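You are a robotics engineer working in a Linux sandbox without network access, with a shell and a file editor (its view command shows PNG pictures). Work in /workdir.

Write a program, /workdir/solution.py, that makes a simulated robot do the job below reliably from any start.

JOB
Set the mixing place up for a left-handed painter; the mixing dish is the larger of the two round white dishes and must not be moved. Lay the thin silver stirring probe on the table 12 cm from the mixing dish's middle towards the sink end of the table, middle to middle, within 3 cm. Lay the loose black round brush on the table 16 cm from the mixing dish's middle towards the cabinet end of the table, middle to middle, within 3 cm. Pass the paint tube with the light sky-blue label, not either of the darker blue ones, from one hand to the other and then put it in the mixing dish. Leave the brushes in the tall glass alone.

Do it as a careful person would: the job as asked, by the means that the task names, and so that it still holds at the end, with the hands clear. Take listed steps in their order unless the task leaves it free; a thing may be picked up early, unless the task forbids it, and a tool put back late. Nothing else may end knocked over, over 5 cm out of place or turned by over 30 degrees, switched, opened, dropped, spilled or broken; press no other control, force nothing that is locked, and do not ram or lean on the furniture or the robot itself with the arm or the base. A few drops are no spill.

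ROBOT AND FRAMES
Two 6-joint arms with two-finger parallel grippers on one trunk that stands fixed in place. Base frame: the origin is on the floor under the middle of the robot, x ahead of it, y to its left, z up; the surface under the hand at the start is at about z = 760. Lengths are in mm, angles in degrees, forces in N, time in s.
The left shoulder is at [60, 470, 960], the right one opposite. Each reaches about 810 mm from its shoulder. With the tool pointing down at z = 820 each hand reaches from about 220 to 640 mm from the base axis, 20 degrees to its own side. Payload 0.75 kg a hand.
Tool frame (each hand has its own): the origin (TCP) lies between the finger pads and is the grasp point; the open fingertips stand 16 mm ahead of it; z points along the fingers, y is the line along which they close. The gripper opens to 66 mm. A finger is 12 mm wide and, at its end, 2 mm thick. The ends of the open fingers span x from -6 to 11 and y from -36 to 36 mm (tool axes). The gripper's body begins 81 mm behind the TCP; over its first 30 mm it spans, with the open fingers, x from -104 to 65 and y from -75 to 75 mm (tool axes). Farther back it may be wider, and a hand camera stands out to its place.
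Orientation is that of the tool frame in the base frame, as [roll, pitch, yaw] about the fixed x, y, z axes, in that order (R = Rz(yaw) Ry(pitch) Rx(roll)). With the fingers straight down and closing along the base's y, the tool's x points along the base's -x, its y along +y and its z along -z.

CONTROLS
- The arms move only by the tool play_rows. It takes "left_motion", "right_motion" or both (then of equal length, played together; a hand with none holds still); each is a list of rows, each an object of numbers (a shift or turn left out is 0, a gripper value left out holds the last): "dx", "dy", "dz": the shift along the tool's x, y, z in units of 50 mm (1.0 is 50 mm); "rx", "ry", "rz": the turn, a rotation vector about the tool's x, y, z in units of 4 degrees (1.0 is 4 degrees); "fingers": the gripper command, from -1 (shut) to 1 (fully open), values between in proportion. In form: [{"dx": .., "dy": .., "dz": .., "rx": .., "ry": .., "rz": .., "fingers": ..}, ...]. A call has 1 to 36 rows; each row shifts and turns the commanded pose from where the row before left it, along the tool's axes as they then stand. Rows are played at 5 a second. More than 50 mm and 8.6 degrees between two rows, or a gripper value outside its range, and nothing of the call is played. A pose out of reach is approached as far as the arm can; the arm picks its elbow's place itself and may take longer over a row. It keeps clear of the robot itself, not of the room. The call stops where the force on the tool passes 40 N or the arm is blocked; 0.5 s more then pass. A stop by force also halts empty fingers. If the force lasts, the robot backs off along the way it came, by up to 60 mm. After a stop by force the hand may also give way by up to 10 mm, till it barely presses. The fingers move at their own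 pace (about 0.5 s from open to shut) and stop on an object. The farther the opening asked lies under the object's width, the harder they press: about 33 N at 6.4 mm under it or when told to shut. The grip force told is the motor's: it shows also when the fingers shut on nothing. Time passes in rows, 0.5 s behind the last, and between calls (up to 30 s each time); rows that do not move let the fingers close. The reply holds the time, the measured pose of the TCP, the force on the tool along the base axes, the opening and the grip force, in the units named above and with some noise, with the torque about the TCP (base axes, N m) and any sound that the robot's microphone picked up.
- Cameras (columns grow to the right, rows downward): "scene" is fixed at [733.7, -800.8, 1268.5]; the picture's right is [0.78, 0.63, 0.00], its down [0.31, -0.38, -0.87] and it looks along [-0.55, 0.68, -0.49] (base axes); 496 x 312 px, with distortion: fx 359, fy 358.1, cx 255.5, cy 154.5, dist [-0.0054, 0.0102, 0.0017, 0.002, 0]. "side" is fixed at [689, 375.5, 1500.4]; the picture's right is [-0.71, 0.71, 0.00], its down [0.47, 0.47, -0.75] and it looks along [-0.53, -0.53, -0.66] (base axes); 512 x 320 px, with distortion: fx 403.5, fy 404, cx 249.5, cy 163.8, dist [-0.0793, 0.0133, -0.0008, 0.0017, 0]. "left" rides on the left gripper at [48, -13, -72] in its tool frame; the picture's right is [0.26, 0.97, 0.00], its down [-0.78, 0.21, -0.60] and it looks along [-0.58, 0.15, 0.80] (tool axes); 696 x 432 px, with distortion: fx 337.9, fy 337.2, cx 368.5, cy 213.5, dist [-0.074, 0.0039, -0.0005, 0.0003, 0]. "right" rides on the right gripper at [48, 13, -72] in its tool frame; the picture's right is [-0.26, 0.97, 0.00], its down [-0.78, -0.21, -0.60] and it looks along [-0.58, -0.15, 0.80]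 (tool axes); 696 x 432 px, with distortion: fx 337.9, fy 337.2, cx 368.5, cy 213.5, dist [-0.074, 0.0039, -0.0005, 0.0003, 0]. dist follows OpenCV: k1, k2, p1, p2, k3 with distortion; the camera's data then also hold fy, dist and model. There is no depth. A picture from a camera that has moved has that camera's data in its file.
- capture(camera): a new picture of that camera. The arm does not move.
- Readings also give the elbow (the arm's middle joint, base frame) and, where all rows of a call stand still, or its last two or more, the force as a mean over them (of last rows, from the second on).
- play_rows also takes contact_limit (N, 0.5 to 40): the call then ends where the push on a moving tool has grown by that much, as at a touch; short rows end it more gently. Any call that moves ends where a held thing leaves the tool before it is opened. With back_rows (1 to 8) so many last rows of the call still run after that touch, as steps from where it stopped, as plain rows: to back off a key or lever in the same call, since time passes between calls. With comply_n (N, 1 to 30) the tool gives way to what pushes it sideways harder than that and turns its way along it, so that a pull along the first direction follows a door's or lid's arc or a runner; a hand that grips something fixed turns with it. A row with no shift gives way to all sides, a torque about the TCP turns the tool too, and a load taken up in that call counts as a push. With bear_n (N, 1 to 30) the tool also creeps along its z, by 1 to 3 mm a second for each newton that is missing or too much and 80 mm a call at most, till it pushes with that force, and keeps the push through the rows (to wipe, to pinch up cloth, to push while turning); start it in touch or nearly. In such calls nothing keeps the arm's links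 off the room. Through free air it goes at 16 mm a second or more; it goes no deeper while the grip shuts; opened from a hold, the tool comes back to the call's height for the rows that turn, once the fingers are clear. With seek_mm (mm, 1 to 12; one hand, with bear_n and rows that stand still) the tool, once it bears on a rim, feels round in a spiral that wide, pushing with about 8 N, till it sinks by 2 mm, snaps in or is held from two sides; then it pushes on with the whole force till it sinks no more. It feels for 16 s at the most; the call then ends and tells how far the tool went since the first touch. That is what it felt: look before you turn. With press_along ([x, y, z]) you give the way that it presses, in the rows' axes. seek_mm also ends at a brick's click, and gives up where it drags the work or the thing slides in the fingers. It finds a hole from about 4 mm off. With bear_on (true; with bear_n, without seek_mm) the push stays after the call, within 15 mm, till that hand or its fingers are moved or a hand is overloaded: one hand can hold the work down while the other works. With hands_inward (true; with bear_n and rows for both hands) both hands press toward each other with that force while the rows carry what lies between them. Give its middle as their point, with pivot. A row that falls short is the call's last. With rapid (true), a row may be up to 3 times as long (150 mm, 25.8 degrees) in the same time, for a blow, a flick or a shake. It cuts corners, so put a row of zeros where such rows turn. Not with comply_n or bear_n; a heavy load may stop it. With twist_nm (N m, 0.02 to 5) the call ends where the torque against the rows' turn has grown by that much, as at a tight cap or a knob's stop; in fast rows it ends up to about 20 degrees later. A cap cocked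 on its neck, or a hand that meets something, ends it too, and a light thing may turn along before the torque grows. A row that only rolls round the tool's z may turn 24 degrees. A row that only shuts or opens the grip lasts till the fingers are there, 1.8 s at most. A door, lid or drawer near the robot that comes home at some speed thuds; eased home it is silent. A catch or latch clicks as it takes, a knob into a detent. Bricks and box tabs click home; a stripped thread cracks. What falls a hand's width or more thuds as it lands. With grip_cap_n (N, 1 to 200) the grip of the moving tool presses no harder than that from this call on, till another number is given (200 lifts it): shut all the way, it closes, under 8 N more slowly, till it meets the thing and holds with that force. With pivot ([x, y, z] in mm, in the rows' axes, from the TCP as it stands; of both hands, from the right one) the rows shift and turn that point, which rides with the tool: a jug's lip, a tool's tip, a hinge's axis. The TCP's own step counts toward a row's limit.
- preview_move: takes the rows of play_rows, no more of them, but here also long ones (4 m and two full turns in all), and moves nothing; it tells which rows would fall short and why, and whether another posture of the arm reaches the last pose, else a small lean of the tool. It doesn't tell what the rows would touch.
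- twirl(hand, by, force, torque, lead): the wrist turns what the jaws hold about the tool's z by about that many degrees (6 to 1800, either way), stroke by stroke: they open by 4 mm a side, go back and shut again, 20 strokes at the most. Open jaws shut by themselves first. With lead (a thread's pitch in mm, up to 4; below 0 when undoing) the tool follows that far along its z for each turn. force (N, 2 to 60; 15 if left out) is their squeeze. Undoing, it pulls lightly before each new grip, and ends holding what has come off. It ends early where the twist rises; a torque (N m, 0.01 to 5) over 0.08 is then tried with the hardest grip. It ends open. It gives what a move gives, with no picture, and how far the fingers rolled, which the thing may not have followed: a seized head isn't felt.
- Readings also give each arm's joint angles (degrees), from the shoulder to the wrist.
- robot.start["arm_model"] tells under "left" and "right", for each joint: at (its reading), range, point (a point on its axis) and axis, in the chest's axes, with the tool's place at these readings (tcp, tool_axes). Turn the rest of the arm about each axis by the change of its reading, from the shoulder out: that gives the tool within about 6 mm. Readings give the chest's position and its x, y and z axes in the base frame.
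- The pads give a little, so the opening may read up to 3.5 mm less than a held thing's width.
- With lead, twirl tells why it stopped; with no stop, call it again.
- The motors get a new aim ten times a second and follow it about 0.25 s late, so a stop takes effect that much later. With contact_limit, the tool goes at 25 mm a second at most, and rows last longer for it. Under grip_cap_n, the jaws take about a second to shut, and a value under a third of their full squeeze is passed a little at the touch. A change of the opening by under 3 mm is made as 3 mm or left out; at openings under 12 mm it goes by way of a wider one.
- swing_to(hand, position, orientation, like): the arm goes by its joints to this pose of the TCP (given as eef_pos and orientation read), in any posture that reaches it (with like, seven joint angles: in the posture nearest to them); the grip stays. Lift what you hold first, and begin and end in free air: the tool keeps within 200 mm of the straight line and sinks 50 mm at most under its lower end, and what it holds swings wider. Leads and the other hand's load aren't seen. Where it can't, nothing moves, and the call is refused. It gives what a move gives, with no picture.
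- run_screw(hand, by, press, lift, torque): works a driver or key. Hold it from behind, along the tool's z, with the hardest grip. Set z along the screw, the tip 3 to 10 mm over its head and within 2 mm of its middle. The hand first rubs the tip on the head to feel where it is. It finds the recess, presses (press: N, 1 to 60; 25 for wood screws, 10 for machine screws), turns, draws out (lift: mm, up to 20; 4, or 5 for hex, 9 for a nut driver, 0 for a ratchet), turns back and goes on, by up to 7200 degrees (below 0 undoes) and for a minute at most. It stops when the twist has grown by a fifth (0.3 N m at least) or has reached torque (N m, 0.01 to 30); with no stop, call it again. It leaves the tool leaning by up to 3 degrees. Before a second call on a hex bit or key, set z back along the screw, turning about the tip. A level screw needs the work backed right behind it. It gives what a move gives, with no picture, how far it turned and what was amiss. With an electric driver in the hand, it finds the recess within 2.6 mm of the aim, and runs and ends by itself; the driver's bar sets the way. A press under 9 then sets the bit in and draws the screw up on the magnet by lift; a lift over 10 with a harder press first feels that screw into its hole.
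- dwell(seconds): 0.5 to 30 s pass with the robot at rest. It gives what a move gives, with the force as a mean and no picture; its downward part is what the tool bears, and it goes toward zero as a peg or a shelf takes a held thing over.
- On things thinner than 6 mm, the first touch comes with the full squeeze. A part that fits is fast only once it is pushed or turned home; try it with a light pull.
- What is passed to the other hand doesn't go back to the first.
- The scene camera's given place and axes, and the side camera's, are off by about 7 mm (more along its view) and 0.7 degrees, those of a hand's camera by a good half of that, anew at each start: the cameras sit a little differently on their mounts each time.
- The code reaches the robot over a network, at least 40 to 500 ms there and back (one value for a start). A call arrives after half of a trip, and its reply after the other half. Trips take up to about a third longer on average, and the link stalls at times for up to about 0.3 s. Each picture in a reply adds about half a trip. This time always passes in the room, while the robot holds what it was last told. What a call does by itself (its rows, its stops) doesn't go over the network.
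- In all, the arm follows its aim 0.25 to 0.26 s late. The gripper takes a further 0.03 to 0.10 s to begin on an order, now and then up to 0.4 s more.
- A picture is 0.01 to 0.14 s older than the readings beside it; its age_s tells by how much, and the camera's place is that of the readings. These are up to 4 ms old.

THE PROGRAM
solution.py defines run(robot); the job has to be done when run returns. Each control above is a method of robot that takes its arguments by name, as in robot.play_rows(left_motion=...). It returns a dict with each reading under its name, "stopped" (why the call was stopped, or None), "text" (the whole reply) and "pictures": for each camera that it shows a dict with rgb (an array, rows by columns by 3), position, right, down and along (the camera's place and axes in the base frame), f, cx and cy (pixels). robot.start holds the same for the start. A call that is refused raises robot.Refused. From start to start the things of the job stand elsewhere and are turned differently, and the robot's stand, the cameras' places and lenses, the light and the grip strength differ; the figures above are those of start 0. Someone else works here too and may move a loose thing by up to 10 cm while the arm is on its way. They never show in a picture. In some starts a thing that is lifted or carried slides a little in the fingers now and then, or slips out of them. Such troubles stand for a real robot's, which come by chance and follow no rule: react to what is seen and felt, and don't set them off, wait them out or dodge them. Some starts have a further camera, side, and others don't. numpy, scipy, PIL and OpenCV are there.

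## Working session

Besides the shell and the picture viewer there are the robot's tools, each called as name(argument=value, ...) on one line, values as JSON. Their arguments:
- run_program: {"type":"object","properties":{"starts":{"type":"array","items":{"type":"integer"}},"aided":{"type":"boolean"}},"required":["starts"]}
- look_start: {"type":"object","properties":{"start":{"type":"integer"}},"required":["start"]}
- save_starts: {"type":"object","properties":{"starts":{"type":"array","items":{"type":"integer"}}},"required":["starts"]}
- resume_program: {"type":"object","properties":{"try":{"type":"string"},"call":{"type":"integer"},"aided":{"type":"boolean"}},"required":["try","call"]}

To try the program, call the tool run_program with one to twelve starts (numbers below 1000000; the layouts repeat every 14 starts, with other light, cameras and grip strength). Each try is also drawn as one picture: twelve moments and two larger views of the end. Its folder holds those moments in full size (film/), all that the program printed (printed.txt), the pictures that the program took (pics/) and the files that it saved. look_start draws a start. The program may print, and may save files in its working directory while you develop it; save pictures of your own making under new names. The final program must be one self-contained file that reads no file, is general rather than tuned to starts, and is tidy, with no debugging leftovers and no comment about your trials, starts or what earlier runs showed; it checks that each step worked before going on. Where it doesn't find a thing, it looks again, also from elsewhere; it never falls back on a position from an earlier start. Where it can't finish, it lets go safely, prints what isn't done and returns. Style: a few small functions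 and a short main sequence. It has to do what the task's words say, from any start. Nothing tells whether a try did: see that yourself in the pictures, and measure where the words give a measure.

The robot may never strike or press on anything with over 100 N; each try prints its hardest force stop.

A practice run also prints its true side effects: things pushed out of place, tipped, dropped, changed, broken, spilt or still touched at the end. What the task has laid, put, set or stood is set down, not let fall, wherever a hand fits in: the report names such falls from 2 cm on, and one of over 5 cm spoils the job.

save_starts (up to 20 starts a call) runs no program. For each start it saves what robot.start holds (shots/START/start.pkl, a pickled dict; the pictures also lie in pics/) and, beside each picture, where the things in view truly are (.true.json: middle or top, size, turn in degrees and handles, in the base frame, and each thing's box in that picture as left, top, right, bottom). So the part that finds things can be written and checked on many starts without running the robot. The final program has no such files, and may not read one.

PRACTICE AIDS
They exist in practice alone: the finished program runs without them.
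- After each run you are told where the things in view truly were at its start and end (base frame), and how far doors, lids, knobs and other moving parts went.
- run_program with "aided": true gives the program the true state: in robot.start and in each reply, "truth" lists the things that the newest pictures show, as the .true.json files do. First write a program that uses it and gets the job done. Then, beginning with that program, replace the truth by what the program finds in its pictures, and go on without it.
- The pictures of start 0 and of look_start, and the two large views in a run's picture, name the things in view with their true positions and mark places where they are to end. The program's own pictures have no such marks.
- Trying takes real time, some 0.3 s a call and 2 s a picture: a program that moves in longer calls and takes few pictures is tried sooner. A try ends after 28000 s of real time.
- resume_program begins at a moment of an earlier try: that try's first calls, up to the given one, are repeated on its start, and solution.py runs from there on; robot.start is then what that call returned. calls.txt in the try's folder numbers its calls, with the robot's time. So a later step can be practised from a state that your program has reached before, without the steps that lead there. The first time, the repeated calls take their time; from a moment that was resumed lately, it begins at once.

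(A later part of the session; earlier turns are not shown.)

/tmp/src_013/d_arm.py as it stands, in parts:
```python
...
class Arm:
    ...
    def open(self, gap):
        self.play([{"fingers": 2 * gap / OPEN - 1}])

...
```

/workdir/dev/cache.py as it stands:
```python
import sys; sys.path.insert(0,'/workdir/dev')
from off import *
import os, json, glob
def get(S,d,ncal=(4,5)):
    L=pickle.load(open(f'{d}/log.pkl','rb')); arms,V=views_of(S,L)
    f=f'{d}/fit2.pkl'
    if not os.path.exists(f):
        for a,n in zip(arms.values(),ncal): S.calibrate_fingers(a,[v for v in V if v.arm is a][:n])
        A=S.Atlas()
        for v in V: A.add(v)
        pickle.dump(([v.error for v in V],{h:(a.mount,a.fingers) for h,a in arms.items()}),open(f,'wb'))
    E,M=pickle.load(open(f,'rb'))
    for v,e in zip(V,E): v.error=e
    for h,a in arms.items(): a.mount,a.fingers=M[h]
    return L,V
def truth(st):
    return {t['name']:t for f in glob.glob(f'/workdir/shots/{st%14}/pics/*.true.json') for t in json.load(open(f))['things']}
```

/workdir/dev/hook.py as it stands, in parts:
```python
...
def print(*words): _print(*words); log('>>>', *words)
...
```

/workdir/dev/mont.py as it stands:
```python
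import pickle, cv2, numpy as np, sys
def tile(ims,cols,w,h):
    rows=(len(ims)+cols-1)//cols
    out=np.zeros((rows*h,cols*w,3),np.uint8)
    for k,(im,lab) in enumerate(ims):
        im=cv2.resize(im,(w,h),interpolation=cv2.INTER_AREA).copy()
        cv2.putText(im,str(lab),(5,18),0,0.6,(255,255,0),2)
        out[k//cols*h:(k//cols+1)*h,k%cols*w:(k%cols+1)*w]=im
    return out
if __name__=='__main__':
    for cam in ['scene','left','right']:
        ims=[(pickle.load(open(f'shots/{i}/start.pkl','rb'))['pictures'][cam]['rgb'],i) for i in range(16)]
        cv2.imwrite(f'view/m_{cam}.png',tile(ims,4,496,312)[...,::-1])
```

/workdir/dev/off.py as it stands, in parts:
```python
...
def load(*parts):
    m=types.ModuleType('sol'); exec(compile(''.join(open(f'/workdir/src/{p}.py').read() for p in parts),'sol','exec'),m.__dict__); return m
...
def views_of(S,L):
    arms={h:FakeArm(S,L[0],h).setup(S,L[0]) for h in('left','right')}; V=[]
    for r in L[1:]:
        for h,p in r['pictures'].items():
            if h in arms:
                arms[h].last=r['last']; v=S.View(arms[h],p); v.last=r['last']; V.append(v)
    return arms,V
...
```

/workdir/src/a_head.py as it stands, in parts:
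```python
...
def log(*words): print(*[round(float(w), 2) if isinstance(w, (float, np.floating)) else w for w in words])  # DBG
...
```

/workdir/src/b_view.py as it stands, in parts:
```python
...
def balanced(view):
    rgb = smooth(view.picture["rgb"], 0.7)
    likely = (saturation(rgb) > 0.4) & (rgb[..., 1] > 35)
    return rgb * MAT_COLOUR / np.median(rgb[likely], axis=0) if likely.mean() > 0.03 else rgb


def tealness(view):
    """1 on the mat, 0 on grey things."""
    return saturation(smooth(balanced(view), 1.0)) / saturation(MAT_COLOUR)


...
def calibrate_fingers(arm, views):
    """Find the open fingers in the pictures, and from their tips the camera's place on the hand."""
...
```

run_program(starts=[100,101,102,103,104,105,106,107,108,109,110,111])

```text
start 100: the program ran to its end; ended at 295 s after 202 calls; force stops 0; side effects: none; picture: runs/014_start100/film.png
truly, at the start (base frame, mm): stirring probe middle [506.0, -148.0, 764.0], turned 0.0 degrees; painting table middle [600.0, -500.0, 380.0], turned -90.0 degrees; round brush middle [384.0, -376.0, 764.0], turned 0.0 degrees; cerulean blue tube middle [390.0, -284.0, 768.0], turned -30.0 degrees; mixing dish middle [321.0, 8.0, 773.0], turned -90.0 degrees; cerulean blue tube cap middle [409.0, -252.0, 770.0], turned -30.0 degrees; arylide yellow deep half pan middle [567.0, -383.0, 765.0], turned 4.0 degrees; quinacridone gold half pan middle [548.0, -440.0, 765.0], turned 12.0 degrees; quinacridone burnt orange half pan middle [564.0, -425.0, 765.0], turned -56.0 degrees; quinacridone red half pan middle [566.0, -451.0, 765.0], turned -98.0 degrees; naphthol red half pan middle [558.0, -470.0, 765.0], turned -92.0 degrees; arylide yellow deep tube middle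 [624.0, -387.0, 768.0], turned -105.0 degrees; flat brush middle [666.0, -200.0, 764.0], turned 88.0 degrees; alizarin crimson half pan middle [558.0, -491.0, 765.0], turned -91.0 degrees; quinacridone burnt orange tube middle [617.0, -428.0, 768.0], turned -97.0 degrees
truly, at the end (base frame, mm): stirring probe middle [321.0, 126.0, 763.0], turned 0.0 degrees; painting table middle [600.0, -500.0, 380.0], turned -90.0 degrees; round brush middle [320.0, -154.0, 764.0], turned -30.0 degrees; cerulean blue tube middle [320.0, 10.0, 777.0], turned 28.0 degrees; mixing dish middle [321.0, 8.0, 773.0], turned -90.0 degrees; sponge middle [570.0, 397.0, 926.0]; cerulean blue tube cap middle [337.0, -23.0, 776.0], turned 28.0 degrees; arylide yellow deep half pan middle [567.0, -383.0, 765.0], turned 4.0 degrees; quinacridone gold half pan middle [548.0, -440.0, 765.0], turned 12.0 degrees; quinacridone burnt orange half pan middle [564.0, -425.0, 765.0], turned -56.0 degrees; quinacridone red half pan middle [566.0, -451.0, 765.0], turned -98.0 degrees; naphthol red half pan middle [558.0, -470.0, 765.0], turned -92.0 degrees; alizarin crimson half pan middle [558.0, -491.0, 765.0], turned -91.0 degrees; arylide yellow deep tube middle [624.0, -387.0, 768.0], turned -105.0 degrees; ultramarine blue half pan middle [557.0, -518.0, 765.0], turned -84.0 degrees; quinacridone burnt orange tube middle [617.0, -428.0, 768.0], turned -97.0 degrees
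truly, parts that move: mister button slides from 0 (shut) to 6 (open) mm: -0 at the start, -0 to -0 on the way, -0 at the end
stirring probe: something is in the way of the fingers at the stirring probe
stirring probe: something is in the way of the fingers at the stirring probe
The mixing place is set up.
cpu 60 pics 44 calls 158 t 294.7

start 101: the program ran to its end; ended at 294 s after 173 calls; force stops 0; side effects: none; picture: runs/014_start101/film.png
truly, at the start (base frame, mm): stirring probe middle [468.0, -179.0, 764.0], turned 0.0 degrees; painting table middle [650.0, -550.0, 380.0], turned -90.0 degrees; round brush middle [425.0, -472.0, 764.0], turned 0.0 degrees; cerulean blue tube middle [402.0, -543.0, 768.0], turned -156.0 degrees; mixing dish middle [416.0, -44.0, 773.0], turned -90.0 degrees; cerulean blue tube cap middle [417.0, -577.0, 770.0], turned -156.0 degrees; quinacridone gold half pan middle [598.0, -490.0, 765.0], turned 12.0 degrees; arylide yellow deep half pan middle [617.0, -433.0, 765.0], turned 4.0 degrees; quinacridone burnt orange half pan middle [614.0, -475.0, 765.0], turned -55.0 degrees; naphthol red half pan middle [608.0, -520.0, 765.0], turned -92.0 degrees; quinacridone red half pan middle [616.0, -500.0, 765.0], turned -98.0 degrees; alizarin crimson half pan middle [608.0, -541.0, 765.0], turned -91.0 degrees; mister button middle [745.0, 140.0, 871.0], slid to -0.0 (shut 0.0, open 6.0); mister pump head middle [745.0, 140.0, 813.0], turned -90.0 degrees; ultramarine blue half pan middle [607.0, -568.0, 765.0], turned -84.0 degrees; french ultramarine half pan middle [603.0, -592.0, 765.0], turned -84.0 degrees
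truly, at the end (base frame, mm): stirring probe middle [417.0, 80.0, 763.0], turned -180.0 degrees; painting table middle [650.0, -550.0, 380.0], turned -90.0 degrees; round brush middle [415.0, -205.0, 764.0], turned 0.0 degrees; cerulean blue tube middle [416.0, -39.0, 776.0], turned 38.0 degrees; mixing dish middle [415.0, -44.0, 773.0], turned -90.0 degrees; sponge middle [620.0, 347.0, 926.0]; cerulean blue tube cap middle [439.0, -68.0, 773.0], turned 38.0 degrees; arylide yellow deep half pan middle [617.0, -433.0, 765.0], turned 4.0 degrees; quinacridone gold half pan middle [598.0, -490.0, 765.0], turned 12.0 degrees; quinacridone burnt orange half pan middle [614.0, -475.0, 765.0], turned -55.0 degrees; quinacridone red half pan middle [616.0, -500.0, 765.0], turned -98.0 degrees; naphthol red half pan middle [608.0, -520.0, 765.0], turned -92.0 degrees; arylide yellow deep tube middle [674.0, -436.0, 768.0], turned -105.0 degrees; alizarin crimson half pan middle [608.0, -541.0, 765.0], turned -91.0 degrees; quinacridone burnt orange tube middle [667.0, -478.0, 768.0], turned -97.0 degrees; quinacridone red tube middle [664.0, -500.0, 768.0], turned -97.0 degrees
truly, parts that move: mister button slides from 0 (shut) to 6 (open) mm: -0 at the start, -0 to -0 on the way, -0 at the end; fan speed dial turns from 0 (shut) to 120 (open) degrees: 0 at the start, 0 to 0 on the way, 0 at the end
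stirring probe: the stirring probe is no longer where it was
The mixing place is set up.
cpu 53 pics 42 calls 131 t 293.9

start 102: the program ran to its end; ended at 1089 s after 421 calls; force stops 0; side effects: none; picture: runs/014_start102/film.png
truly, at the start (base frame, mm): stirring probe middle [411.0, -276.0, 764.0], turned 0.0 degrees; painting table middle [600.0, -500.0, 380.0], turned -90.0 degrees; round brush middle [372.0, -516.0, 764.0], turned 0.0 degrees; cerulean blue tube middle [375.0, -444.0, 768.0], turned 176.0 degrees; mixing dish middle [476.0, 36.0, 773.0], turned -90.0 degrees; cerulean blue tube cap middle [372.0, -481.0, 770.0], turned 176.0 degrees; quinacridone gold half pan middle [548.0, -440.0, 765.0], turned 12.0 degrees; arylide yellow deep half pan middle [567.0, -383.0, 765.0], turned 4.0 degrees; quinacridone burnt orange half pan middle [564.0, -425.0, 765.0], turned -56.0 degrees; quinacridone red half pan middle [566.0, -451.0, 765.0], turned -98.0 degrees; naphthol red half pan middle [558.0, -470.0, 765.0], turned -92.0 degrees; alizarin crimson half pan middle [558.0, -491.0, 765.0], turned -91.0 degrees; ultramarine blue half pan middle [557.0, -518.0, 765.0], turned -84.0 degrees; arylide yellow deep tube middle [624.0, -387.0, 768.0], turned -105.0 degrees; quinacridone burnt orange tube middle [617.0, -428.0, 768.0], turned -97.0 degrees; quinacridone red tube middle [614.0, -450.0, 768.0], turned -97.0 degrees
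truly, at the end (base frame, mm): stirring probe middle [411.0, -276.0, 764.0], turned 0.0 degrees; painting table middle [600.0, -500.0, 380.0], turned -90.0 degrees; round brush middle [372.0, -516.0, 764.0], turned 0.0 degrees; cerulean blue tube middle [375.0, -444.0, 768.0], turned 176.0 degrees; mixing dish middle [476.0, 36.0, 773.0], turned -90.0 degrees; sponge middle [570.0, 397.0, 926.0]; mister button middle [695.0, 190.0, 871.0], slid to -0.0 (shut 0.0, open 6.0); mister pump head middle [695.0, 190.0, 813.0], turned -90.0 degrees; cerulean blue tube cap middle [372.0, -481.0, 770.0], turned 176.0 degrees; arylide yellow deep half pan middle [567.0, -383.0, 765.0], turned 4.0 degrees; water mister middle [695.0, 190.0, 808.0], turned -90.0 degrees; quinacridone gold half pan middle [548.0, -440.0, 765.0], turned 12.0 degrees; quinacridone burnt orange half pan middle [564.0, -425.0, 765.0], turned -56.0 degrees; quinacridone red half pan middle [566.0, -451.0, 765.0], turned -98.0 degrees; naphthol red half pan middle [558.0, -470.0, 765.0], turned -92.0 degrees; arylide yellow deep tube middle [624.0, -387.0, 768.0], turned -105.0 degrees
truly, parts that move: mister button slides from 0 (shut) to 6 (open) mm: -0 at the start, -0 to -0 on the way, -0 at the end
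stirring probe: the stirring probe is no longer where it was
stirring probe: the stirring probe is no longer where it was
stirring probe: the stirring probe is no longer where it was
stirring probe: the stirring probe is no longer where it was
stirring probe: the stirring probe is no longer where it was
stirring probe: the stirring probe is no longer where it was
stirring probe: the stirring probe is not to be seen
round brush: the round brush is no longer where it was
round brush: the round brush is not to be seen
sky-blue tube: the sky-blue tube is not to be seen
Not in place: stirring probe, round brush, sky-blue tube
cpu 749 pics 187 calls 234 t 1089.3

start 103: the program ran to its end; ended at 305 s after 166 calls; force stops 0; side effects: none; picture: runs/014_start103/film.png
truly, at the start (base frame, mm): stirring probe middle [464.0, -267.0, 763.0], turned 1.0 degrees; painting table middle [650.0, -550.0, 380.0], turned -90.0 degrees; round brush middle [450.0, -429.0, 764.0], turned 0.0 degrees; cerulean blue tube middle [455.0, -318.0, 768.0], turned -12.0 degrees; mixing dish middle [411.0, -99.0, 773.0], turned -90.0 degrees; cerulean blue tube cap middle [463.0, -282.0, 770.0], turned -12.0 degrees; quinacridone gold half pan middle [598.0, -490.0, 765.0], turned 12.0 degrees; quinacridone burnt orange half pan middle [614.0, -475.0, 765.0], turned -55.0 degrees; naphthol red half pan middle [608.0, -520.0, 765.0], turned -92.0 degrees; arylide yellow deep half pan middle [617.0, -433.0, 765.0], turned 4.0 degrees; quinacridone red half pan middle [616.0, -500.0, 765.0], turned -98.0 degrees; alizarin crimson half pan middle [608.0, -541.0, 765.0], turned -91.0 degrees; ultramarine blue half pan middle [607.0, -568.0, 765.0], turned -84.0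 degrees; french ultramarine half pan middle [603.0, -592.0, 765.0], turned -84.0 degrees; quinacridone gold tube middle [584.0, -644.0, 766.0], turned 3.0 degrees; mister button middle [745.0, 140.0, 871.0], slid to -0.0 (shut 0.0, open 6.0)
truly, at the end (base frame, mm): stirring probe middle [409.0, 21.0, 763.0], turned 1.0 degrees; painting table middle [650.0, -550.0, 380.0], turned -90.0 degrees; round brush middle [409.0, -263.0, 764.0], turned 15.0 degrees; cerulean blue tube middle [407.0, -97.0, 776.0], turned 30.0 degrees; mixing dish middle [411.0, -99.0, 773.0], turned -90.0 degrees; cerulean blue tube cap middle [426.0, -129.0, 773.0], turned 30.0 degrees; sponge middle [620.0, 347.0, 926.0]; arylide yellow deep half pan middle [617.0, -433.0, 765.0], turned 4.0 degrees; quinacridone gold half pan middle [598.0, -490.0, 765.0], turned 12.0 degrees; quinacridone burnt orange half pan middle [614.0, -475.0, 765.0], turned -55.0 degrees; quinacridone red half pan middle [616.0, -500.0, 765.0], turned -98.0 degrees; naphthol red half pan middle [608.0, -520.0, 765.0], turned -92.0 degrees; alizarin crimson half pan middle [608.0, -541.0, 765.0], turned -91.0 degrees; arylide yellow deep tube middle [674.0, -436.0, 768.0], turned -105.0 degrees; ultramarine blue half pan middle [607.0, -568.0, 765.0], turned -84.0 degrees; quinacridone burnt orange tube middle [667.0, -478.0, 768.0], turned -97.0 degrees
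truly, parts that move: mister button slides from 0 (shut) to 6 (open) mm: -0 at the start, -0 to -0 on the way, -0 at the end
The mixing place is set up.
cpu 51 pics 40 calls 126 t 305.1

start 104: the program ran to its end; ended at 237 s after 168 calls; force stops 0; side effects: none; picture: runs/014_start104/film.png
truly, at the start (base frame, mm): stirring probe middle [379.0, -201.0, 764.0], turned 0.0 degrees; painting table middle [600.0, -500.0, 380.0], turned -90.0 degrees; round brush middle [363.0, -330.0, 764.0], turned 0.0 degrees; cerulean blue tube middle [450.0, -258.0, 768.0], turned -112.0 degrees; mixing dish middle [365.0, 30.0, 773.0], turned -90.0 degrees; cerulean blue tube cap middle [485.0, -272.0, 770.0], turned -112.0 degrees; mister button middle [695.0, 190.0, 871.0], slid to -0.0 (shut 0.0, open 6.0); mister pump head middle [695.0, 190.0, 813.0], turned -90.0 degrees; sponge middle [570.0, 397.0, 926.0]; water mister middle [695.0, 190.0, 808.0], turned -90.0 degrees; arylide yellow deep half pan middle [567.0, -383.0, 765.0], turned 4.0 degrees; quinacridone gold half pan middle [548.0, -440.0, 765.0], turned 12.0 degrees; quinacridone burnt orange half pan middle [564.0, -425.0, 765.0], turned -56.0 degrees; quinacridone red half pan middle [566.0, -451.0, 765.0], turned -98.0 degrees
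truly, at the end (base frame, mm): stirring probe middle [364.0, 151.0, 763.0], turned 0.0 degrees; painting table middle [600.0, -500.0, 380.0], turned -90.0 degrees; round brush middle [367.0, -133.0, 764.0], turned 0.0 degrees; cerulean blue tube middle [366.0, 30.0, 782.0], turned 41.0 degrees; mixing dish middle [365.0, 30.0, 773.0], turned -90.0 degrees; sponge middle [570.0, 397.0, 926.0]; cerulean blue tube cap middle [388.0, 1.0, 781.0], turned 41.0 degrees; arylide yellow deep half pan middle [567.0, -383.0, 765.0], turned 4.0 degrees; quinacridone gold half pan middle [548.0, -440.0, 765.0], turned 12.0 degrees; quinacridone burnt orange half pan middle [564.0, -425.0, 765.0], turned -56.0 degrees; quinacridone red half pan middle [566.0, -451.0, 765.0], turned -98.0 degrees; naphthol red half pan middle [558.0, -470.0, 765.0], turned -92.0 degrees; mister button middle [695.0, 190.0, 871.0], slid to -0.0 (shut 0.0, open 6.0); mister pump head middle [695.0, 190.0, 813.0], turned -90.0 degrees; arylide yellow deep tube middle [624.0, -387.0, 768.0], turned -105.0 degrees; quinacridone burnt orange tube middle [617.0, -428.0, 768.0], turned -97.0 degrees
truly, parts that move: mister button slides from 0 (shut) to 6 (open) mm: -0 at the start, -0 to -0 on the way, -0 at the end; fan speed dial turns from 0 (shut) to 120 (open) degrees: 0 at the start, 0 to 0 on the way, 0 at the end; fan vanes turns from 0 (shut) to 180 (open) degrees: 0 at the start, 0 to 0 on the way, 0 at the end
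The mixing place is set up.
cpu 50 pics 40 calls 128 t 236.7

start 105: the program ran to its end; ended at 302 s after 186 calls; force stops 0; side effects: none; picture: runs/014_start105/film.png
truly, at the start (base frame, mm): stirring probe middle [475.0, -252.0, 764.0], turned 0.0 degrees; painting table middle [650.0, -550.0, 380.0], turned -90.0 degrees; round brush middle [355.0, -450.0, 764.0], turned 0.0 degrees; cerulean blue tube middle [259.0, -383.0, 768.0], turned 79.0 degrees; mixing dish middle [464.0, -80.0, 773.0], turned -90.0 degrees; arylide yellow deep half pan middle [617.0, -433.0, 765.0], turned 4.0 degrees; cerulean blue tube cap middle [223.0, -375.0, 770.0], turned 79.0 degrees; quinacridone gold half pan middle [598.0, -490.0, 765.0], turned 12.0 degrees; quinacridone burnt orange half pan middle [614.0, -475.0, 765.0], turned -56.0 degrees; quinacridone red half pan middle [616.0, -501.0, 765.0], turned -98.0 degrees; naphthol red half pan middle [608.0, -520.0, 765.0], turned -92.0 degrees; alizarin crimson half pan middle [608.0, -541.0, 765.0], turned -91.0 degrees; arylide yellow deep tube middle [674.0, -437.0, 768.0], turned -105.0 degrees; quinacridone burnt orange tube middle [667.0, -478.0, 768.0], turned -97.0 degrees; ultramarine blue half pan middle [607.0, -568.0, 765.0], turned -84.0 degrees; quinacridone red tube middle [664.0, -500.0, 768.0], turned -97.0 degrees
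truly, at the end (base frame, mm): stirring probe middle [462.0, 42.0, 763.0], turned 0.0 degrees; painting table middle [650.0, -550.0, 380.0], turned -90.0 degrees; round brush middle [463.0, -243.0, 764.0], turned 0.0 degrees; cerulean blue tube middle [462.0, -76.0, 776.0], turned -147.0 degrees; mixing dish middle [463.0, -79.0, 773.0], turned -88.0 degrees; sponge middle [620.0, 347.0, 926.0]; arylide yellow deep half pan middle [617.0, -433.0, 765.0], turned 4.0 degrees; quinacridone gold half pan middle [598.0, -490.0, 765.0], turned 12.0 degrees; quinacridone burnt orange half pan middle [614.0, -475.0, 765.0], turned -56.0 degrees; naphthol red half pan middle [608.0, -520.0, 765.0], turned -92.0 degrees; arylide yellow deep tube middle [674.0, -437.0, 768.0], turned -105.0 degrees; quinacridone burnt orange tube middle [667.0, -478.0, 768.0], turned -97.0 degrees; quinacridone red tube middle [664.0, -500.0, 768.0], turned -97.0 degrees; cerulean blue tube cap middle [443.0, -46.0, 786.0], turned -147.0 degrees; ultramarine blue half pan middle [607.0, -568.0, 765.0], turned -84.0 degrees; naphthol red tube middle [662.0, -523.0, 768.0], turned -96.0 degrees
truly, parts that move: mister button slides from 0 (shut) to 6 (open) mm: -0 at the start, -0 to -0 on the way, -0 at the end
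stirring probe: the fingers missed the stirring probe
The mixing place is set up.
cpu 55 pics 42 calls 144 t 302.3

start 106: the program ran to its end; ended at 235 s after 165 calls; force stops 0; side effects: none; picture: runs/014_start106/film.png
truly, at the start (base frame, mm): stirring probe middle [464.0, -165.0, 764.0], turned 0.0 degrees; painting table middle [600.0, -500.0, 380.0], turned -90.0 degrees; round brush middle [455.0, -315.0, 764.0], turned 0.0 degrees; cerulean blue tube middle [325.0, -292.0, 768.0], turned -155.0 degrees; mixing dish middle [374.0, 24.0, 773.0], turned -90.0 degrees; cerulean blue tube cap middle [341.0, -325.0, 770.0], turned -155.0 degrees; arylide yellow deep half pan middle [567.0, -383.0, 765.0], turned 4.0 degrees; quinacridone gold half pan middle [548.0, -440.0, 765.0], turned 12.0 degrees; quinacridone burnt orange half pan middle [564.0, -425.0, 765.0], turned -55.0 degrees; quinacridone red half pan middle [566.0, -450.0, 765.0], turned -98.0 degrees; naphthol red half pan middle [558.0, -470.0, 765.0], turned -92.0 degrees; arylide yellow deep tube middle [624.0, -386.0, 768.0], turned -105.0 degrees; quinacridone burnt orange tube middle [617.0, -428.0, 768.0], turned -97.0 degrees; alizarin crimson half pan middle [558.0, -491.0, 765.0], turned -91.0 degrees; quinacridone red tube middle [614.0, -450.0, 768.0], turned -97.0 degrees; arylide yellow deep tube cap middle [660.0, -396.0, 771.0], turned -105.0 degrees
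truly, at the end (base frame, mm): stirring probe middle [375.0, 146.0, 763.0], turned 0.0 degrees; painting table middle [600.0, -500.0, 380.0], turned -90.0 degrees; round brush middle [375.0, -138.0, 764.0], turned 0.0 degrees; cerulean blue tube middle [373.0, 23.0, 777.0], turned 32.0 degrees; mixing dish middle [374.0, 24.0, 773.0], turned -90.0 degrees; sponge middle [570.0, 397.0, 926.0]; arylide yellow deep half pan middle [567.0, -383.0, 765.0], turned 4.0 degrees; quinacridone gold half pan middle [548.0, -440.0, 765.0], turned 12.0 degrees; cerulean blue tube cap middle [393.0, -8.0, 781.0], turned 32.0 degrees; quinacridone burnt orange half pan middle [564.0, -425.0, 765.0], turned -55.0 degrees; quinacridone red half pan middle [566.0, -450.0, 765.0], turned -98.0 degrees; naphthol red half pan middle [558.0, -470.0, 765.0], turned -92.0 degrees; mister button middle [695.0, 190.0, 871.0], slid to -0.0 (shut 0.0, open 6.0); alizarin crimson half pan middle [558.0, -491.0, 765.0], turned -91.0 degrees; mister pump head middle [695.0, 190.0, 813.0], turned -90.0 degrees; arylide yellow deep tube middle [624.0, -386.0, 768.0], turned -105.0 degrees
truly, parts that move: mister button slides from 0 (shut) to 6 (open) mm: -0 at the start, -0 to -0 on the way, -0 at the end
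The mixing place is set up.
cpu 47 pics 40 calls 125 t 235.2

start 107: the program ran to its end; ended at 240 s after 168 calls; force stops 0; side effects: none; picture: runs/014_start107/film.png
truly, at the start (base frame, mm): stirring probe middle [471.0, -238.0, 764.0], turned 0.0 degrees; painting table middle [600.0, -500.0, 380.0], turned -90.0 degrees; round brush middle [423.0, -471.0, 764.0], turned 0.0 degrees; cerulean blue tube middle [228.0, -363.0, 768.0], turned 123.0 degrees; mixing dish middle [371.0, -80.0, 773.0], turned -90.0 degrees; quinacridone gold half pan middle [548.0, -440.0, 765.0], turned 12.0 degrees; arylide yellow deep half pan middle [567.0, -383.0, 765.0], turned 4.0 degrees; quinacridone burnt orange half pan middle [564.0, -425.0, 765.0], turned -55.0 degrees; quinacridone red half pan middle [566.0, -450.0, 765.0], turned -98.0 degrees; naphthol red half pan middle [558.0, -470.0, 765.0], turned -92.0 degrees; alizarin crimson half pan middle [558.0, -491.0, 765.0], turned -91.0 degrees; ultramarine blue half pan middle [557.0, -518.0, 765.0], turned -84.0 degrees; arylide yellow deep tube middle [624.0, -386.0, 768.0], turned -105.0 degrees; quinacridone burnt orange tube middle [617.0, -428.0, 768.0], turned -97.0 degrees; french ultramarine half pan middle [553.0, -542.0, 765.0], turned -84.0 degrees; quinacridone red tube middle [614.0, -450.0, 768.0], turned -97.0 degrees
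truly, at the end (base frame, mm): stirring probe middle [370.0, 42.0, 763.0], turned 1.0 degrees; painting table middle [600.0, -500.0, 380.0], turned -90.0 degrees; round brush middle [370.0, -243.0, 764.0], turned 1.0 degrees; cerulean blue tube middle [374.0, -81.0, 777.0], turned -150.0 degrees; mixing dish middle [371.0, -80.0, 773.0], turned -90.0 degrees; quinacridone gold half pan middle [548.0, -440.0, 765.0], turned 12.0 degrees; sponge middle [570.0, 397.0, 926.0]; arylide yellow deep half pan middle [567.0, -383.0, 765.0], turned 4.0 degrees; quinacridone burnt orange half pan middle [564.0, -425.0, 765.0], turned -55.0 degrees; quinacridone red half pan middle [566.0, -450.0, 765.0], turned -98.0 degrees; naphthol red half pan middle [558.0, -470.0, 765.0], turned -92.0 degrees; alizarin crimson half pan middle [558.0, -491.0, 765.0], turned -91.0 degrees; ultramarine blue half pan middle [557.0, -518.0, 765.0], turned -84.0 degrees; cerulean blue tube cap middle [355.0, -49.0, 776.0], turned -150.0 degrees; arylide yellow deep tube middle [624.0, -386.0, 768.0], turned -105.0 degrees; french ultramarine half pan middle [553.0, -542.0, 765.0], turned -84.0 degrees
truly, parts that move: mister button slides from 0 (shut) to 6 (open) mm: -0 at the start, -0 to -0 on the way, -0 at the end; fan speed dial turns from 0 (shut) to 120 (open) degrees: 0 at the start, 0 to 0 on the way, 0 at the end; fan vanes turns from 0 (shut) to 180 (open) degrees: 0 at the start, 0 to 0 on the way, 0 at the end
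The mixing place is set up.
cpu 52 pics 40 calls 128 t 239.9

start 108: the program ran to its end; ended at 280 s after 197 calls; force stops 0; side effects: none; picture: runs/014_start108/film.png
truly, at the start (base frame, mm): stirring probe middle [335.0, -187.0, 764.0], turned 0.0 degrees; painting table middle [600.0, -500.0, 380.0], turned -90.0 degrees; round brush middle [335.0, -280.0, 764.0], turned 0.0 degrees; cerulean blue tube middle [228.0, -332.0, 768.0], turned 47.0 degrees; mixing dish middle [315.0, 18.0, 773.0], turned -90.0 degrees; quinacridone gold half pan middle [548.0, -440.0, 765.0], turned 12.0 degrees; quinacridone burnt orange half pan middle [564.0, -425.0, 765.0], turned -56.0 degrees; arylide yellow deep half pan middle [567.0, -383.0, 765.0], turned 4.0 degrees; quinacridone red half pan middle [566.0, -451.0, 765.0], turned -98.0 degrees; naphthol red half pan middle [558.0, -470.0, 765.0], turned -92.0 degrees; alizarin crimson half pan middle [558.0, -491.0, 765.0], turned -91.0 degrees; ultramarine blue half pan middle [557.0, -518.0, 765.0], turned -84.0 degrees; french ultramarine half pan middle [553.0, -542.0, 765.0], turned -84.0 degrees; quinacridone burnt orange tube middle [617.0, -428.0, 768.0], turned -97.0 degrees; quinacridone red tube middle [614.0, -450.0, 768.0], turned -97.0 degrees; arylide yellow deep tube middle [624.0, -387.0, 768.0], turned -105.0 degrees
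truly, at the end (base frame, mm): stirring probe middle [395.0, 96.0, 763.0], turned 0.0 degrees; painting table middle [600.0, -500.0, 380.0], turned -90.0 degrees; round brush middle [390.0, -185.0, 764.0], turned 0.0 degrees; cerulean blue tube middle [393.0, -21.0, 775.0], turned -151.0 degrees; mixing dish middle [394.0, -24.0, 773.0], turned -88.0 degrees; sponge middle [570.0, 397.0, 926.0]; arylide yellow deep half pan middle [567.0, -383.0, 765.0], turned 4.0 degrees; quinacridone gold half pan middle [548.0, -440.0, 765.0], turned 12.0 degrees; quinacridone burnt orange half pan middle [564.0, -425.0, 765.0], turned -56.0 degrees; quinacridone red half pan middle [566.0, -451.0, 765.0], turned -98.0 degrees; naphthol red half pan middle [558.0, -470.0, 765.0], turned -92.0 degrees; alizarin crimson half pan middle [558.0, -491.0, 765.0], turned -91.0 degrees; arylide yellow deep tube middle [624.0, -387.0, 768.0], turned -105.0 degrees; quinacridone burnt orange tube middle [617.0, -428.0, 768.0], turned -97.0 degrees; cerulean blue tube cap middle [376.0, 11.0, 784.0], turned -151.0 degrees; ultramarine blue half pan middle [557.0, -518.0, 765.0], turned -84.0 degrees
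truly, parts that move: mister button slides from 0 (shut) to 6 (open) mm: -0 at the start, -0 to -0 on the way, -0 at the end
stirring probe: the mixing dish has been moved
The mixing place is set up.
cpu 58 pics 46 calls 151 t 280.1

start 109: the program ran to its end; ended at 244 s after 173 calls; force stops 0; side effects: none; picture: runs/014_start109/film.png
truly, at the start (base frame, mm): stirring probe middle [443.0, -167.0, 764.0], turned 0.0 degrees; painting table middle [600.0, -400.0, 380.0], turned -90.0 degrees; round brush middle [350.0, -217.0, 764.0], turned 0.0 degrees; cerulean blue tube middle [249.0, -298.0, 768.0], turned 35.0 degrees; mixing dish middle [435.0, 69.0, 773.0], turned -90.0 degrees; cerulean blue tube cap middle [227.0, -268.0, 770.0], turned 35.0 degrees; arylide yellow deep half pan middle [567.0, -283.0, 765.0], turned 4.0 degrees; quinacridone gold half pan middle [548.0, -340.0, 765.0], turned 12.0 degrees; quinacridone burnt orange half pan middle [564.0, -325.0, 765.0], turned -56.0 degrees; quinacridone red half pan middle [566.0, -351.0, 765.0], turned -98.0 degrees; naphthol red half pan middle [558.0, -370.0, 765.0], turned -92.0 degrees; alizarin crimson half pan middle [558.0, -391.0, 765.0], turned -91.0 degrees; mister button middle [695.0, 290.0, 871.0], slid to -0.0 (shut 0.0, open 6.0); arylide yellow deep tube middle [624.0, -287.0, 768.0], turned -105.0 degrees; ultramarine blue half pan middle [557.0, -418.0, 765.0], turned -84.0 degrees; quinacridone burnt orange tube middle [617.0, -328.0, 768.0], turned -97.0 degrees
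truly, at the end (base frame, mm): stirring probe middle [434.0, 187.0, 763.0], turned 0.0 degrees; painting table middle [600.0, -400.0, 380.0], turned -90.0 degrees; round brush middle [433.0, -94.0, 764.0], turned 1.0 degrees; cerulean blue tube middle [437.0, 69.0, 777.0], turned -135.0 degrees; mixing dish middle [435.0, 69.0, 773.0], turned -90.0 degrees; sponge middle [570.0, 497.0, 926.0]; cerulean blue tube cap middle [411.0, 95.0, 779.0], turned -135.0 degrees; mister button middle [695.0, 290.0, 871.0], slid to -0.0 (shut 0.0, open 6.0); mister pump head middle [695.0, 290.0, 813.0], turned -90.0 degrees; quinacridone gold half pan middle [548.0, -340.0, 765.0], turned 12.0 degrees; water mister middle [695.0, 290.0, 808.0], turned -90.0 degrees; quinacridone burnt orange half pan middle [564.0, -325.0, 765.0], turned -56.0 degrees; arylide yellow deep half pan middle [567.0, -283.0, 765.0], turned 4.0 degrees; naphthol red half pan middle [558.0, -370.0, 765.0], turned -92.0 degrees; quinacridone red half pan middle [566.0, -351.0, 765.0], turned -98.0 degrees; alizarin crimson half pan middle [558.0, -391.0, 765.0], turned -91.0 degrees
truly, parts that move: mister button slides from 0 (shut) to 6 (open) mm: -0 at the start, -0 to -0 on the way, -0 at the end; palette tin lid turns from 0 (shut) to 182 (open) degrees: 182 at the start, 182 to 182 on the way, 182 at the end
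stirring probe: the stirring probe is no longer where it was
The mixing place is set up.
cpu 54 pics 42 calls 131 t 244.4

start 110: the program ran to its end; ended at 283 s after 166 calls; force stops 0; side effects: none; picture: runs/014_start110/film.png
truly, at the start (base frame, mm): stirring probe middle [422.0, -149.0, 764.0], turned 0.0 degrees; painting table middle [600.0, -450.0, 380.0], turned -90.0 degrees; round brush middle [315.0, -251.0, 764.0], turned 0.0 degrees; cerulean blue tube middle [287.0, -193.0, 768.0], turned 157.0 degrees; mixing dish middle [418.0, 53.0, 773.0], turned -90.0 degrees; cerulean blue tube cap middle [272.0, -228.0, 770.0], turned 157.0 degrees; arylide yellow deep half pan middle [567.0, -333.0, 765.0], turned 4.0 degrees; quinacridone gold half pan middle [548.0, -390.0, 765.0], turned 12.0 degrees; quinacridone burnt orange half pan middle [564.0, -375.0, 765.0], turned -56.0 degrees; quinacridone red half pan middle [566.0, -401.0, 765.0], turned -98.0 degrees; naphthol red half pan middle [558.0, -420.0, 765.0], turned -92.0 degrees; mister button middle [695.0, 240.0, 871.0], slid to -0.0 (shut 0.0, open 6.0); mister pump head middle [695.0, 240.0, 813.0], turned -90.0 degrees; alizarin crimson half pan middle [558.0, -441.0, 765.0], turned -91.0 degrees; arylide yellow deep tube middle [624.0, -337.0, 768.0], turned -105.0 degrees; quinacridone burnt orange tube middle [617.0, -378.0, 768.0], turned -97.0 degrees
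truly, at the end (base frame, mm): stirring probe middle [418.0, 175.0, 763.0], turned 1.0 degrees; painting table middle [600.0, -450.0, 380.0], turned -90.0 degrees; round brush middle [415.0, -111.0, 764.0], turned 0.0 degrees; cerulean blue tube middle [422.0, 53.0, 777.0], turned 44.0 degrees; mixing dish middle [419.0, 52.0, 773.0], turned -90.0 degrees; sponge middle [570.0, 447.0, 926.0]; arylide yellow deep half pan middle [567.0, -333.0, 765.0], turned 4.0 degrees; quinacridone gold half pan middle [548.0, -390.0, 765.0], turned 12.0 degrees; mister button middle [695.0, 240.0, 871.0], slid to -0.0 (shut 0.0, open 6.0); quinacridone burnt orange half pan middle [564.0, -375.0, 765.0], turned -56.0 degrees; mister pump head middle [695.0, 240.0, 813.0], turned -90.0 degrees; quinacridone red half pan middle [566.0, -401.0, 765.0], turned -98.0 degrees; naphthol red half pan middle [558.0, -420.0, 765.0], turned -92.0 degrees; cerulean blue tube cap middle [446.0, 25.0, 784.0], turned 44.0 degrees; alizarin crimson half pan middle [558.0, -441.0, 765.0], turned -91.0 degrees; water mister middle [695.0, 240.0, 808.0], turned -90.0 degrees
truly, parts that move: mister button slides from 0 (shut) to 6 (open) mm: -0 at the start, -0 to -0 on the way, -0 at the end
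The mixing place is set up.
cpu 48 pics 40 calls 126 t 282.4

start 111: the program ran to its end; ended at 246 s after 167 calls; force stops 0; side effects: none; picture: runs/014_start111/film.png
truly, at the start (base frame, mm): stirring probe middle [397.0, -260.0, 764.0], turned 0.0 degrees; painting table middle [650.0, -500.0, 380.0], turned -90.0 degrees; round brush middle [330.0, -523.0, 764.0], turned 0.0 degrees; cerulean blue tube middle [484.0, -254.0, 768.0], turned -14.0 degrees; mixing dish middle [468.0, -2.0, 773.0], turned -90.0 degrees; cerulean blue tube cap middle [493.0, -218.0, 770.0], turned -14.0 degrees; arylide yellow deep half pan middle [617.0, -383.0, 765.0], turned 4.0 degrees; quinacridone gold half pan middle [598.0, -440.0, 765.0], turned 12.0 degrees; quinacridone burnt orange half pan middle [614.0, -425.0, 765.0], turned -56.0 degrees; quinacridone red half pan middle [616.0, -451.0, 765.0], turned -98.0 degrees; naphthol red half pan middle [608.0, -470.0, 765.0], turned -92.0 degrees; alizarin crimson half pan middle [608.0, -491.0, 765.0], turned -91.0 degrees; ultramarine blue half pan middle [607.0, -518.0, 765.0], turned -84.0 degrees; arylide yellow deep tube middle [674.0, -387.0, 768.0], turned -105.0 degrees; quinacridone burnt orange tube middle [667.0, -428.0, 768.0], turned -97.0 degrees; french ultramarine half pan middle [603.0, -542.0, 765.0], turned -84.0 degrees
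truly, at the end (base frame, mm): stirring probe middle [469.0, 117.0, 763.0], turned 180.0 degrees; painting table middle [650.0, -500.0, 380.0], turned -90.0 degrees; round brush middle [462.0, -164.0, 764.0], turned -1.0 degrees; cerulean blue tube middle [465.0, 1.0, 776.0], turned 41.0 degrees; mixing dish middle [467.0, -2.0, 773.0], turned -90.0 degrees; sponge middle [620.0, 397.0, 926.0]; arylide yellow deep half pan middle [617.0, -383.0, 765.0], turned 4.0 degrees; quinacridone gold half pan middle [598.0, -440.0, 765.0], turned 12.0 degrees; quinacridone burnt orange half pan middle [614.0, -425.0, 765.0], turned -56.0 degrees; quinacridone red half pan middle [616.0, -451.0, 765.0], turned -98.0 degrees; naphthol red half pan middle [608.0, -470.0, 765.0], turned -92.0 degrees; arylide yellow deep tube middle [674.0, -387.0, 768.0], turned -105.0 degrees; alizarin crimson half pan middle [608.0, -491.0, 765.0], turned -91.0 degrees; mister button middle [745.0, 190.0, 871.0], slid to -0.0 (shut 0.0, open 6.0); cerulean blue tube cap middle [489.0, -27.0, 773.0], turned 41.0 degrees; quinacridone burnt orange tube middle [667.0, -428.0, 768.0], turned -97.0 degrees
truly, parts that move: mister button slides from 0 (shut) to 6 (open) mm: -0 at the start, -0 to -0 on the way, -0 at the end
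The mixing place is set up.
cpu 50 pics 40 calls 127 t 246.1
```

```bash
cd /workdir; head -40 runs/014_start102/log.txt | cut -c1-220; echo; head -32 runs/014_start100/log.txt | cut -c1-200; echo;  sed -n 7,20p runs/014_start105/log.txt; ls runs/014_start102/pics | grep png | head -20 | tr '\n' ' '
```

```text
mount left [-2.3  2.8  4.3]
mount right [0. 0. 0.]
survey mixing dish (array([466.2,  37.2]), -102) [0.08, 0.08]
survey stirring probe (array([ 405.5, -277. ]), 0) [0.33, 0.41, 0.87, 1.03, 0.88]
survey round brush None [1.06, 0.83, 1.06, 0.83, 0.87]
survey sky-blue tube None [0.83, 1.0, 0.83, 1.06]
locate stirring probe [ 409.7 -271. ] -0.01 0.1 0.24
  find None [(0.02, 0.08), (0.03, 0.09), (0.02, 0.08), (0.03, 0.09), (0.02, 0.08), (1.09, 0.33)]
locate stirring probe [ 408.6 -271. ] 0.04 0.09 0.63
  find None [(1.02, 1.0), (1.03, 1.0), (0.02, 0.08), (0.03, 0.09), (0.02, 0.08), (0.04, 0.09)]
locate stirring probe [ 408.5 -270.9] 0.12 0.09 0.64
  find None [(1.02, 1.0), (1.01, 1.0), (0.02, 0.08), (0.02, 0.09), (0.02, 0.08), (0.03, 0.09)]
locate stirring probe [ 408.4 -270.9] 0.12 0.1 0.65
  find None [(1.01, 1.0), (1.01, 1.0), (1.02, 1.0), (1.02, 1.0), (1.01, 1.0), (1.02, 1.0)]
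locate stirring probe [ 408.4 -270.6] 0.53 0.1 0.74
  find None [(0.1, 0.74), (0.17, 0.7), (1.01, 1.0), (1.01, 1.0), (1.02, 1.0), (1.02, 1.0)]
mount left [-2.3  2.8  4.3]
mount right [0. 0. 0.]
survey mixing dish (array([467.9,  37.3]), 179) [0.18, 0.18, 0.78, 0.78]
survey stirring probe (array([ 406.5, -277.5]), 1) [0.06, 0.17, 0.26, 0.05, 0.06, 0.18]
survey round brush None [0.83, 0.83]
survey sky-blue tube None [1.04, 1.05]
== rod stirring probe [ -61.4 -434.8]
pick right stirring probe (-10, 0, 0, 0) 0.0
close [-13.4   6.3] 0.1 0.14 0.19
>>> stirring probe: the stirring probe is no longer where it was
locate stirring probe [ 406.  -271.1] -1.17 0.13 0.21
  find None [(0.03, 0.09), (0.04, 0.09), (0.02, 0.08), (0.03, 0.09), (0.01, 0.08), (0.99, 0.39)]
locate stirring probe [ 409.5 -271.1] 0.57 0.09 0.69
  find None [(0.08, 0.68), (0.2, 0.67), (0.26, 0.11), (0.24, 0.09), (0.02, 0.08), (0.02, 0.09)]
locate stirring probe [ 409.4 -271. ] 0.54 0.09 0.69
  find None [(0.09, 0.69), (0.21, 0.68), (0.04, 0.08), (0.1, 0.09), (0.02, 0.08), (0.02, 0.09)]
locate stirring probe [ 408.5 -270.9] 0.54 0.09 0.73
  find None [(0.08, 0.72), (0.2, 0.72), (1.01, 1.0), (1.02, 1.0), (1.01, 1.0), (1.01, 1.0)]
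locate stirring probe [ 408.4 -271. ] 0.54 0.09 0.79
  find None [(0.08, 0.77), (0.19, 0.76), (1.02, 1.0), (1.02, 1.0), (1.01, 1.0), (1.01, 1.0)]
mount left [-2.3  2.8  4.3]
mount right [0. 0. 0.]
survey mixing dish (array([467.2,  37.3]), -175) [0.17, 0.17]
survey stirring probe (array([ 406.1, -277.4]), 1) [0.06, 0.16, 0.27, 0.06, 0.06, 0.17]

mount left [ 3.4 -0.4 -3. ]
mount right [-0.3  4.   5.8]
survey mixing dish (array([320.8,   7.3]), -178) [0.16, 0.16, 0.49, 0.49]
survey stirring probe (array([ 506.5, -149.5]), 0) [0.1, 0.2, 0.21, 0.11, 0.1, 0.2]
survey round brush (array([ 385., -379.]), 0) [0.21, 0.49, 1.06, 0.91, 1.06, 0.86]
survey sky-blue tube (array([ 392.5, -285.5]), 58) [0.1, 0.62, 1.05, 0.94, 1.07]
locate stirring probe [ 508.5 -150.5] -0.0 0.11 1.0
== rod stirring probe [ 187.7 -277.8]
pick right stirring probe (-10, 0, 0, 0) 0.0
close [-1.  0.] 0.01 0.16 0.77
   approach right [ 0.3 -0.5  5.6] [ 2.5  1.9 15.2]
stopped right stopped in row 2 (right hand): the force on the tool changed by as much as was asked; the commanded pose now lies on the row's line, as far along as the tool got [ 502.3 -151.2  780.3]
   approach right [ 0.3 -0.7  5.8] [14.7 10.   2.7]
   approach right [ 0.3 -0.5  5.8] [-2.3 -3.6  5.5]
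stopped right stopped in row 2 (right hand): the force on the tool changed by as much as was asked; the commanded pose now lies on the row's line, as far along as the tool got [ 501.8 -151.2  780.8]
   approach right [-0.1 -0.7  6.3] [-14.7 -10.4  -0.4]
>>> stirring probe: something is in the way of the fingers at the stirring probe
   lift [ 4.9  2.7 17.4]
locate stirring probe [ 508.5 -150.5] -0.0 0.12 1.0
== rod stirring probe [ 187.7 -277.8]
pick right stirring probe (-10, 0, 0, 0) 0.0
close [-1.  0.] 0.0 0.15 0.76
stopped right stopped in row 5 (right hand): the force on the tool changed by as much as was asked; the commanded pose now lies on the row's line, as far along as the tool got [ 500.2 -153.1  786.2]
   approach right [-1.8 -2.6 11.7] [ 3.   0.9 -2.6]
stopped right stopped in row 3 (right hand): the force on the tool changed by as much as was asked; the commanded pose now lies on the row's line, as far along as the tool got [ 501.3 -151.8  787.7]
   approach right [-0.6 -1.3 13.2] [ 8.1  5.7 -0.4]
   approach right [1.3 0.2 9.4] [-1.6 -0.5  3.9]
   approach right [1.8 0.4 5.3] [ 9.7  7.1 14.1]
   eased [1.7 0.4 5.3] [7.2 5.7 7. ]
gap 5.0 32.5
   lift [1.3 0.5 8.7]
gap right 5.0

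locate stirring probe [ 473.9 -254.5] -0.51 0.08 1.0
== rod stirring probe [  12.5 -291.2]
pick right stirring probe (-10, 0, 0, 0) 0.0
close [-1.6  0. ] 0.49 0.15 0.71
   approach right [-2.2 -2.   2.6] [-10.5  -7.   13.1]
   eased [-2.2 -1.9  2.6] [-12.6  -7.9   7.7]
gap 5.0 28.2
   lift [ 3.7  1.9 10.5]
gap right 5.0
carry right [330.   0.] 60 0 6.3
gap right 5.0
dish left [461.9 -81.7] 0.23 1.0
   approach right [0.5 0.3 0.9] [1.5 4.8 7.1]
   eased [0.5 0.3 0.5] [0.6 1.4 4.8]
000_left.png 000_right.png 000_scene.png 000_side.png 002_left.png 004_left.png 006_left.png 009_left.png 013_right.png 015_right.png 017_right.png 019_right.png 022_right.png 026_right.png 028_right.png 031_right.png 033_right.png 036_right.png 039_left.png 041_left.png 
```

```bash
cd /workdir; cat > dev/t10.py <<'E'
from cache import *
import cv2
from mont import tile
S=load('a_head','b_view','c_find','d_arm')
d=sys.argv[1]
L=pickle.load(open(f'{d}/log.pkl','rb')); arms,V=views_of(S,L[:12]); ims=[]
for a,n in zip(arms.values(),(4,5)):
    own=[v for v in V if v.arm is a][:n]
    print(S.calibrate_fingers(a,own),a.mount)
    if a.name==sys.argv[2]:
        ims+=[(v.picture['rgb'],k) for k,v in enumerate(own)]
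        sc=np.percentile([np.maximum(S.tealness(v),(S.balanced(v)[...,1]-50)/80) for v in own],70,axis=0)
        ims.append((np.dstack([np.clip(sc*200,0,255).astype(np.uint8)]*3),'scenery'))
        im=own[0].picture['rgb'].copy(); im[a.fingers]=im[a.fingers]//2+[100,0,0]; ims.append((im,'mask'))
        ims.append((np.clip(S.balanced(own[1]),0,255).astype(np.uint8),'bal'))
        ims.append((np.dstack([np.clip(S.tealness(own[1])*200,0,255).astype(np.uint8)]*3),'teal'))
cv2.imwrite('view/sheet.png',tile(ims,3,522,324)[...,::-1])
E
python dev/t10.py runs/014_start102 right
```

```text
True [-2.3  2.8  4.3]
False [ -6.4   9.3 -20.1]
```

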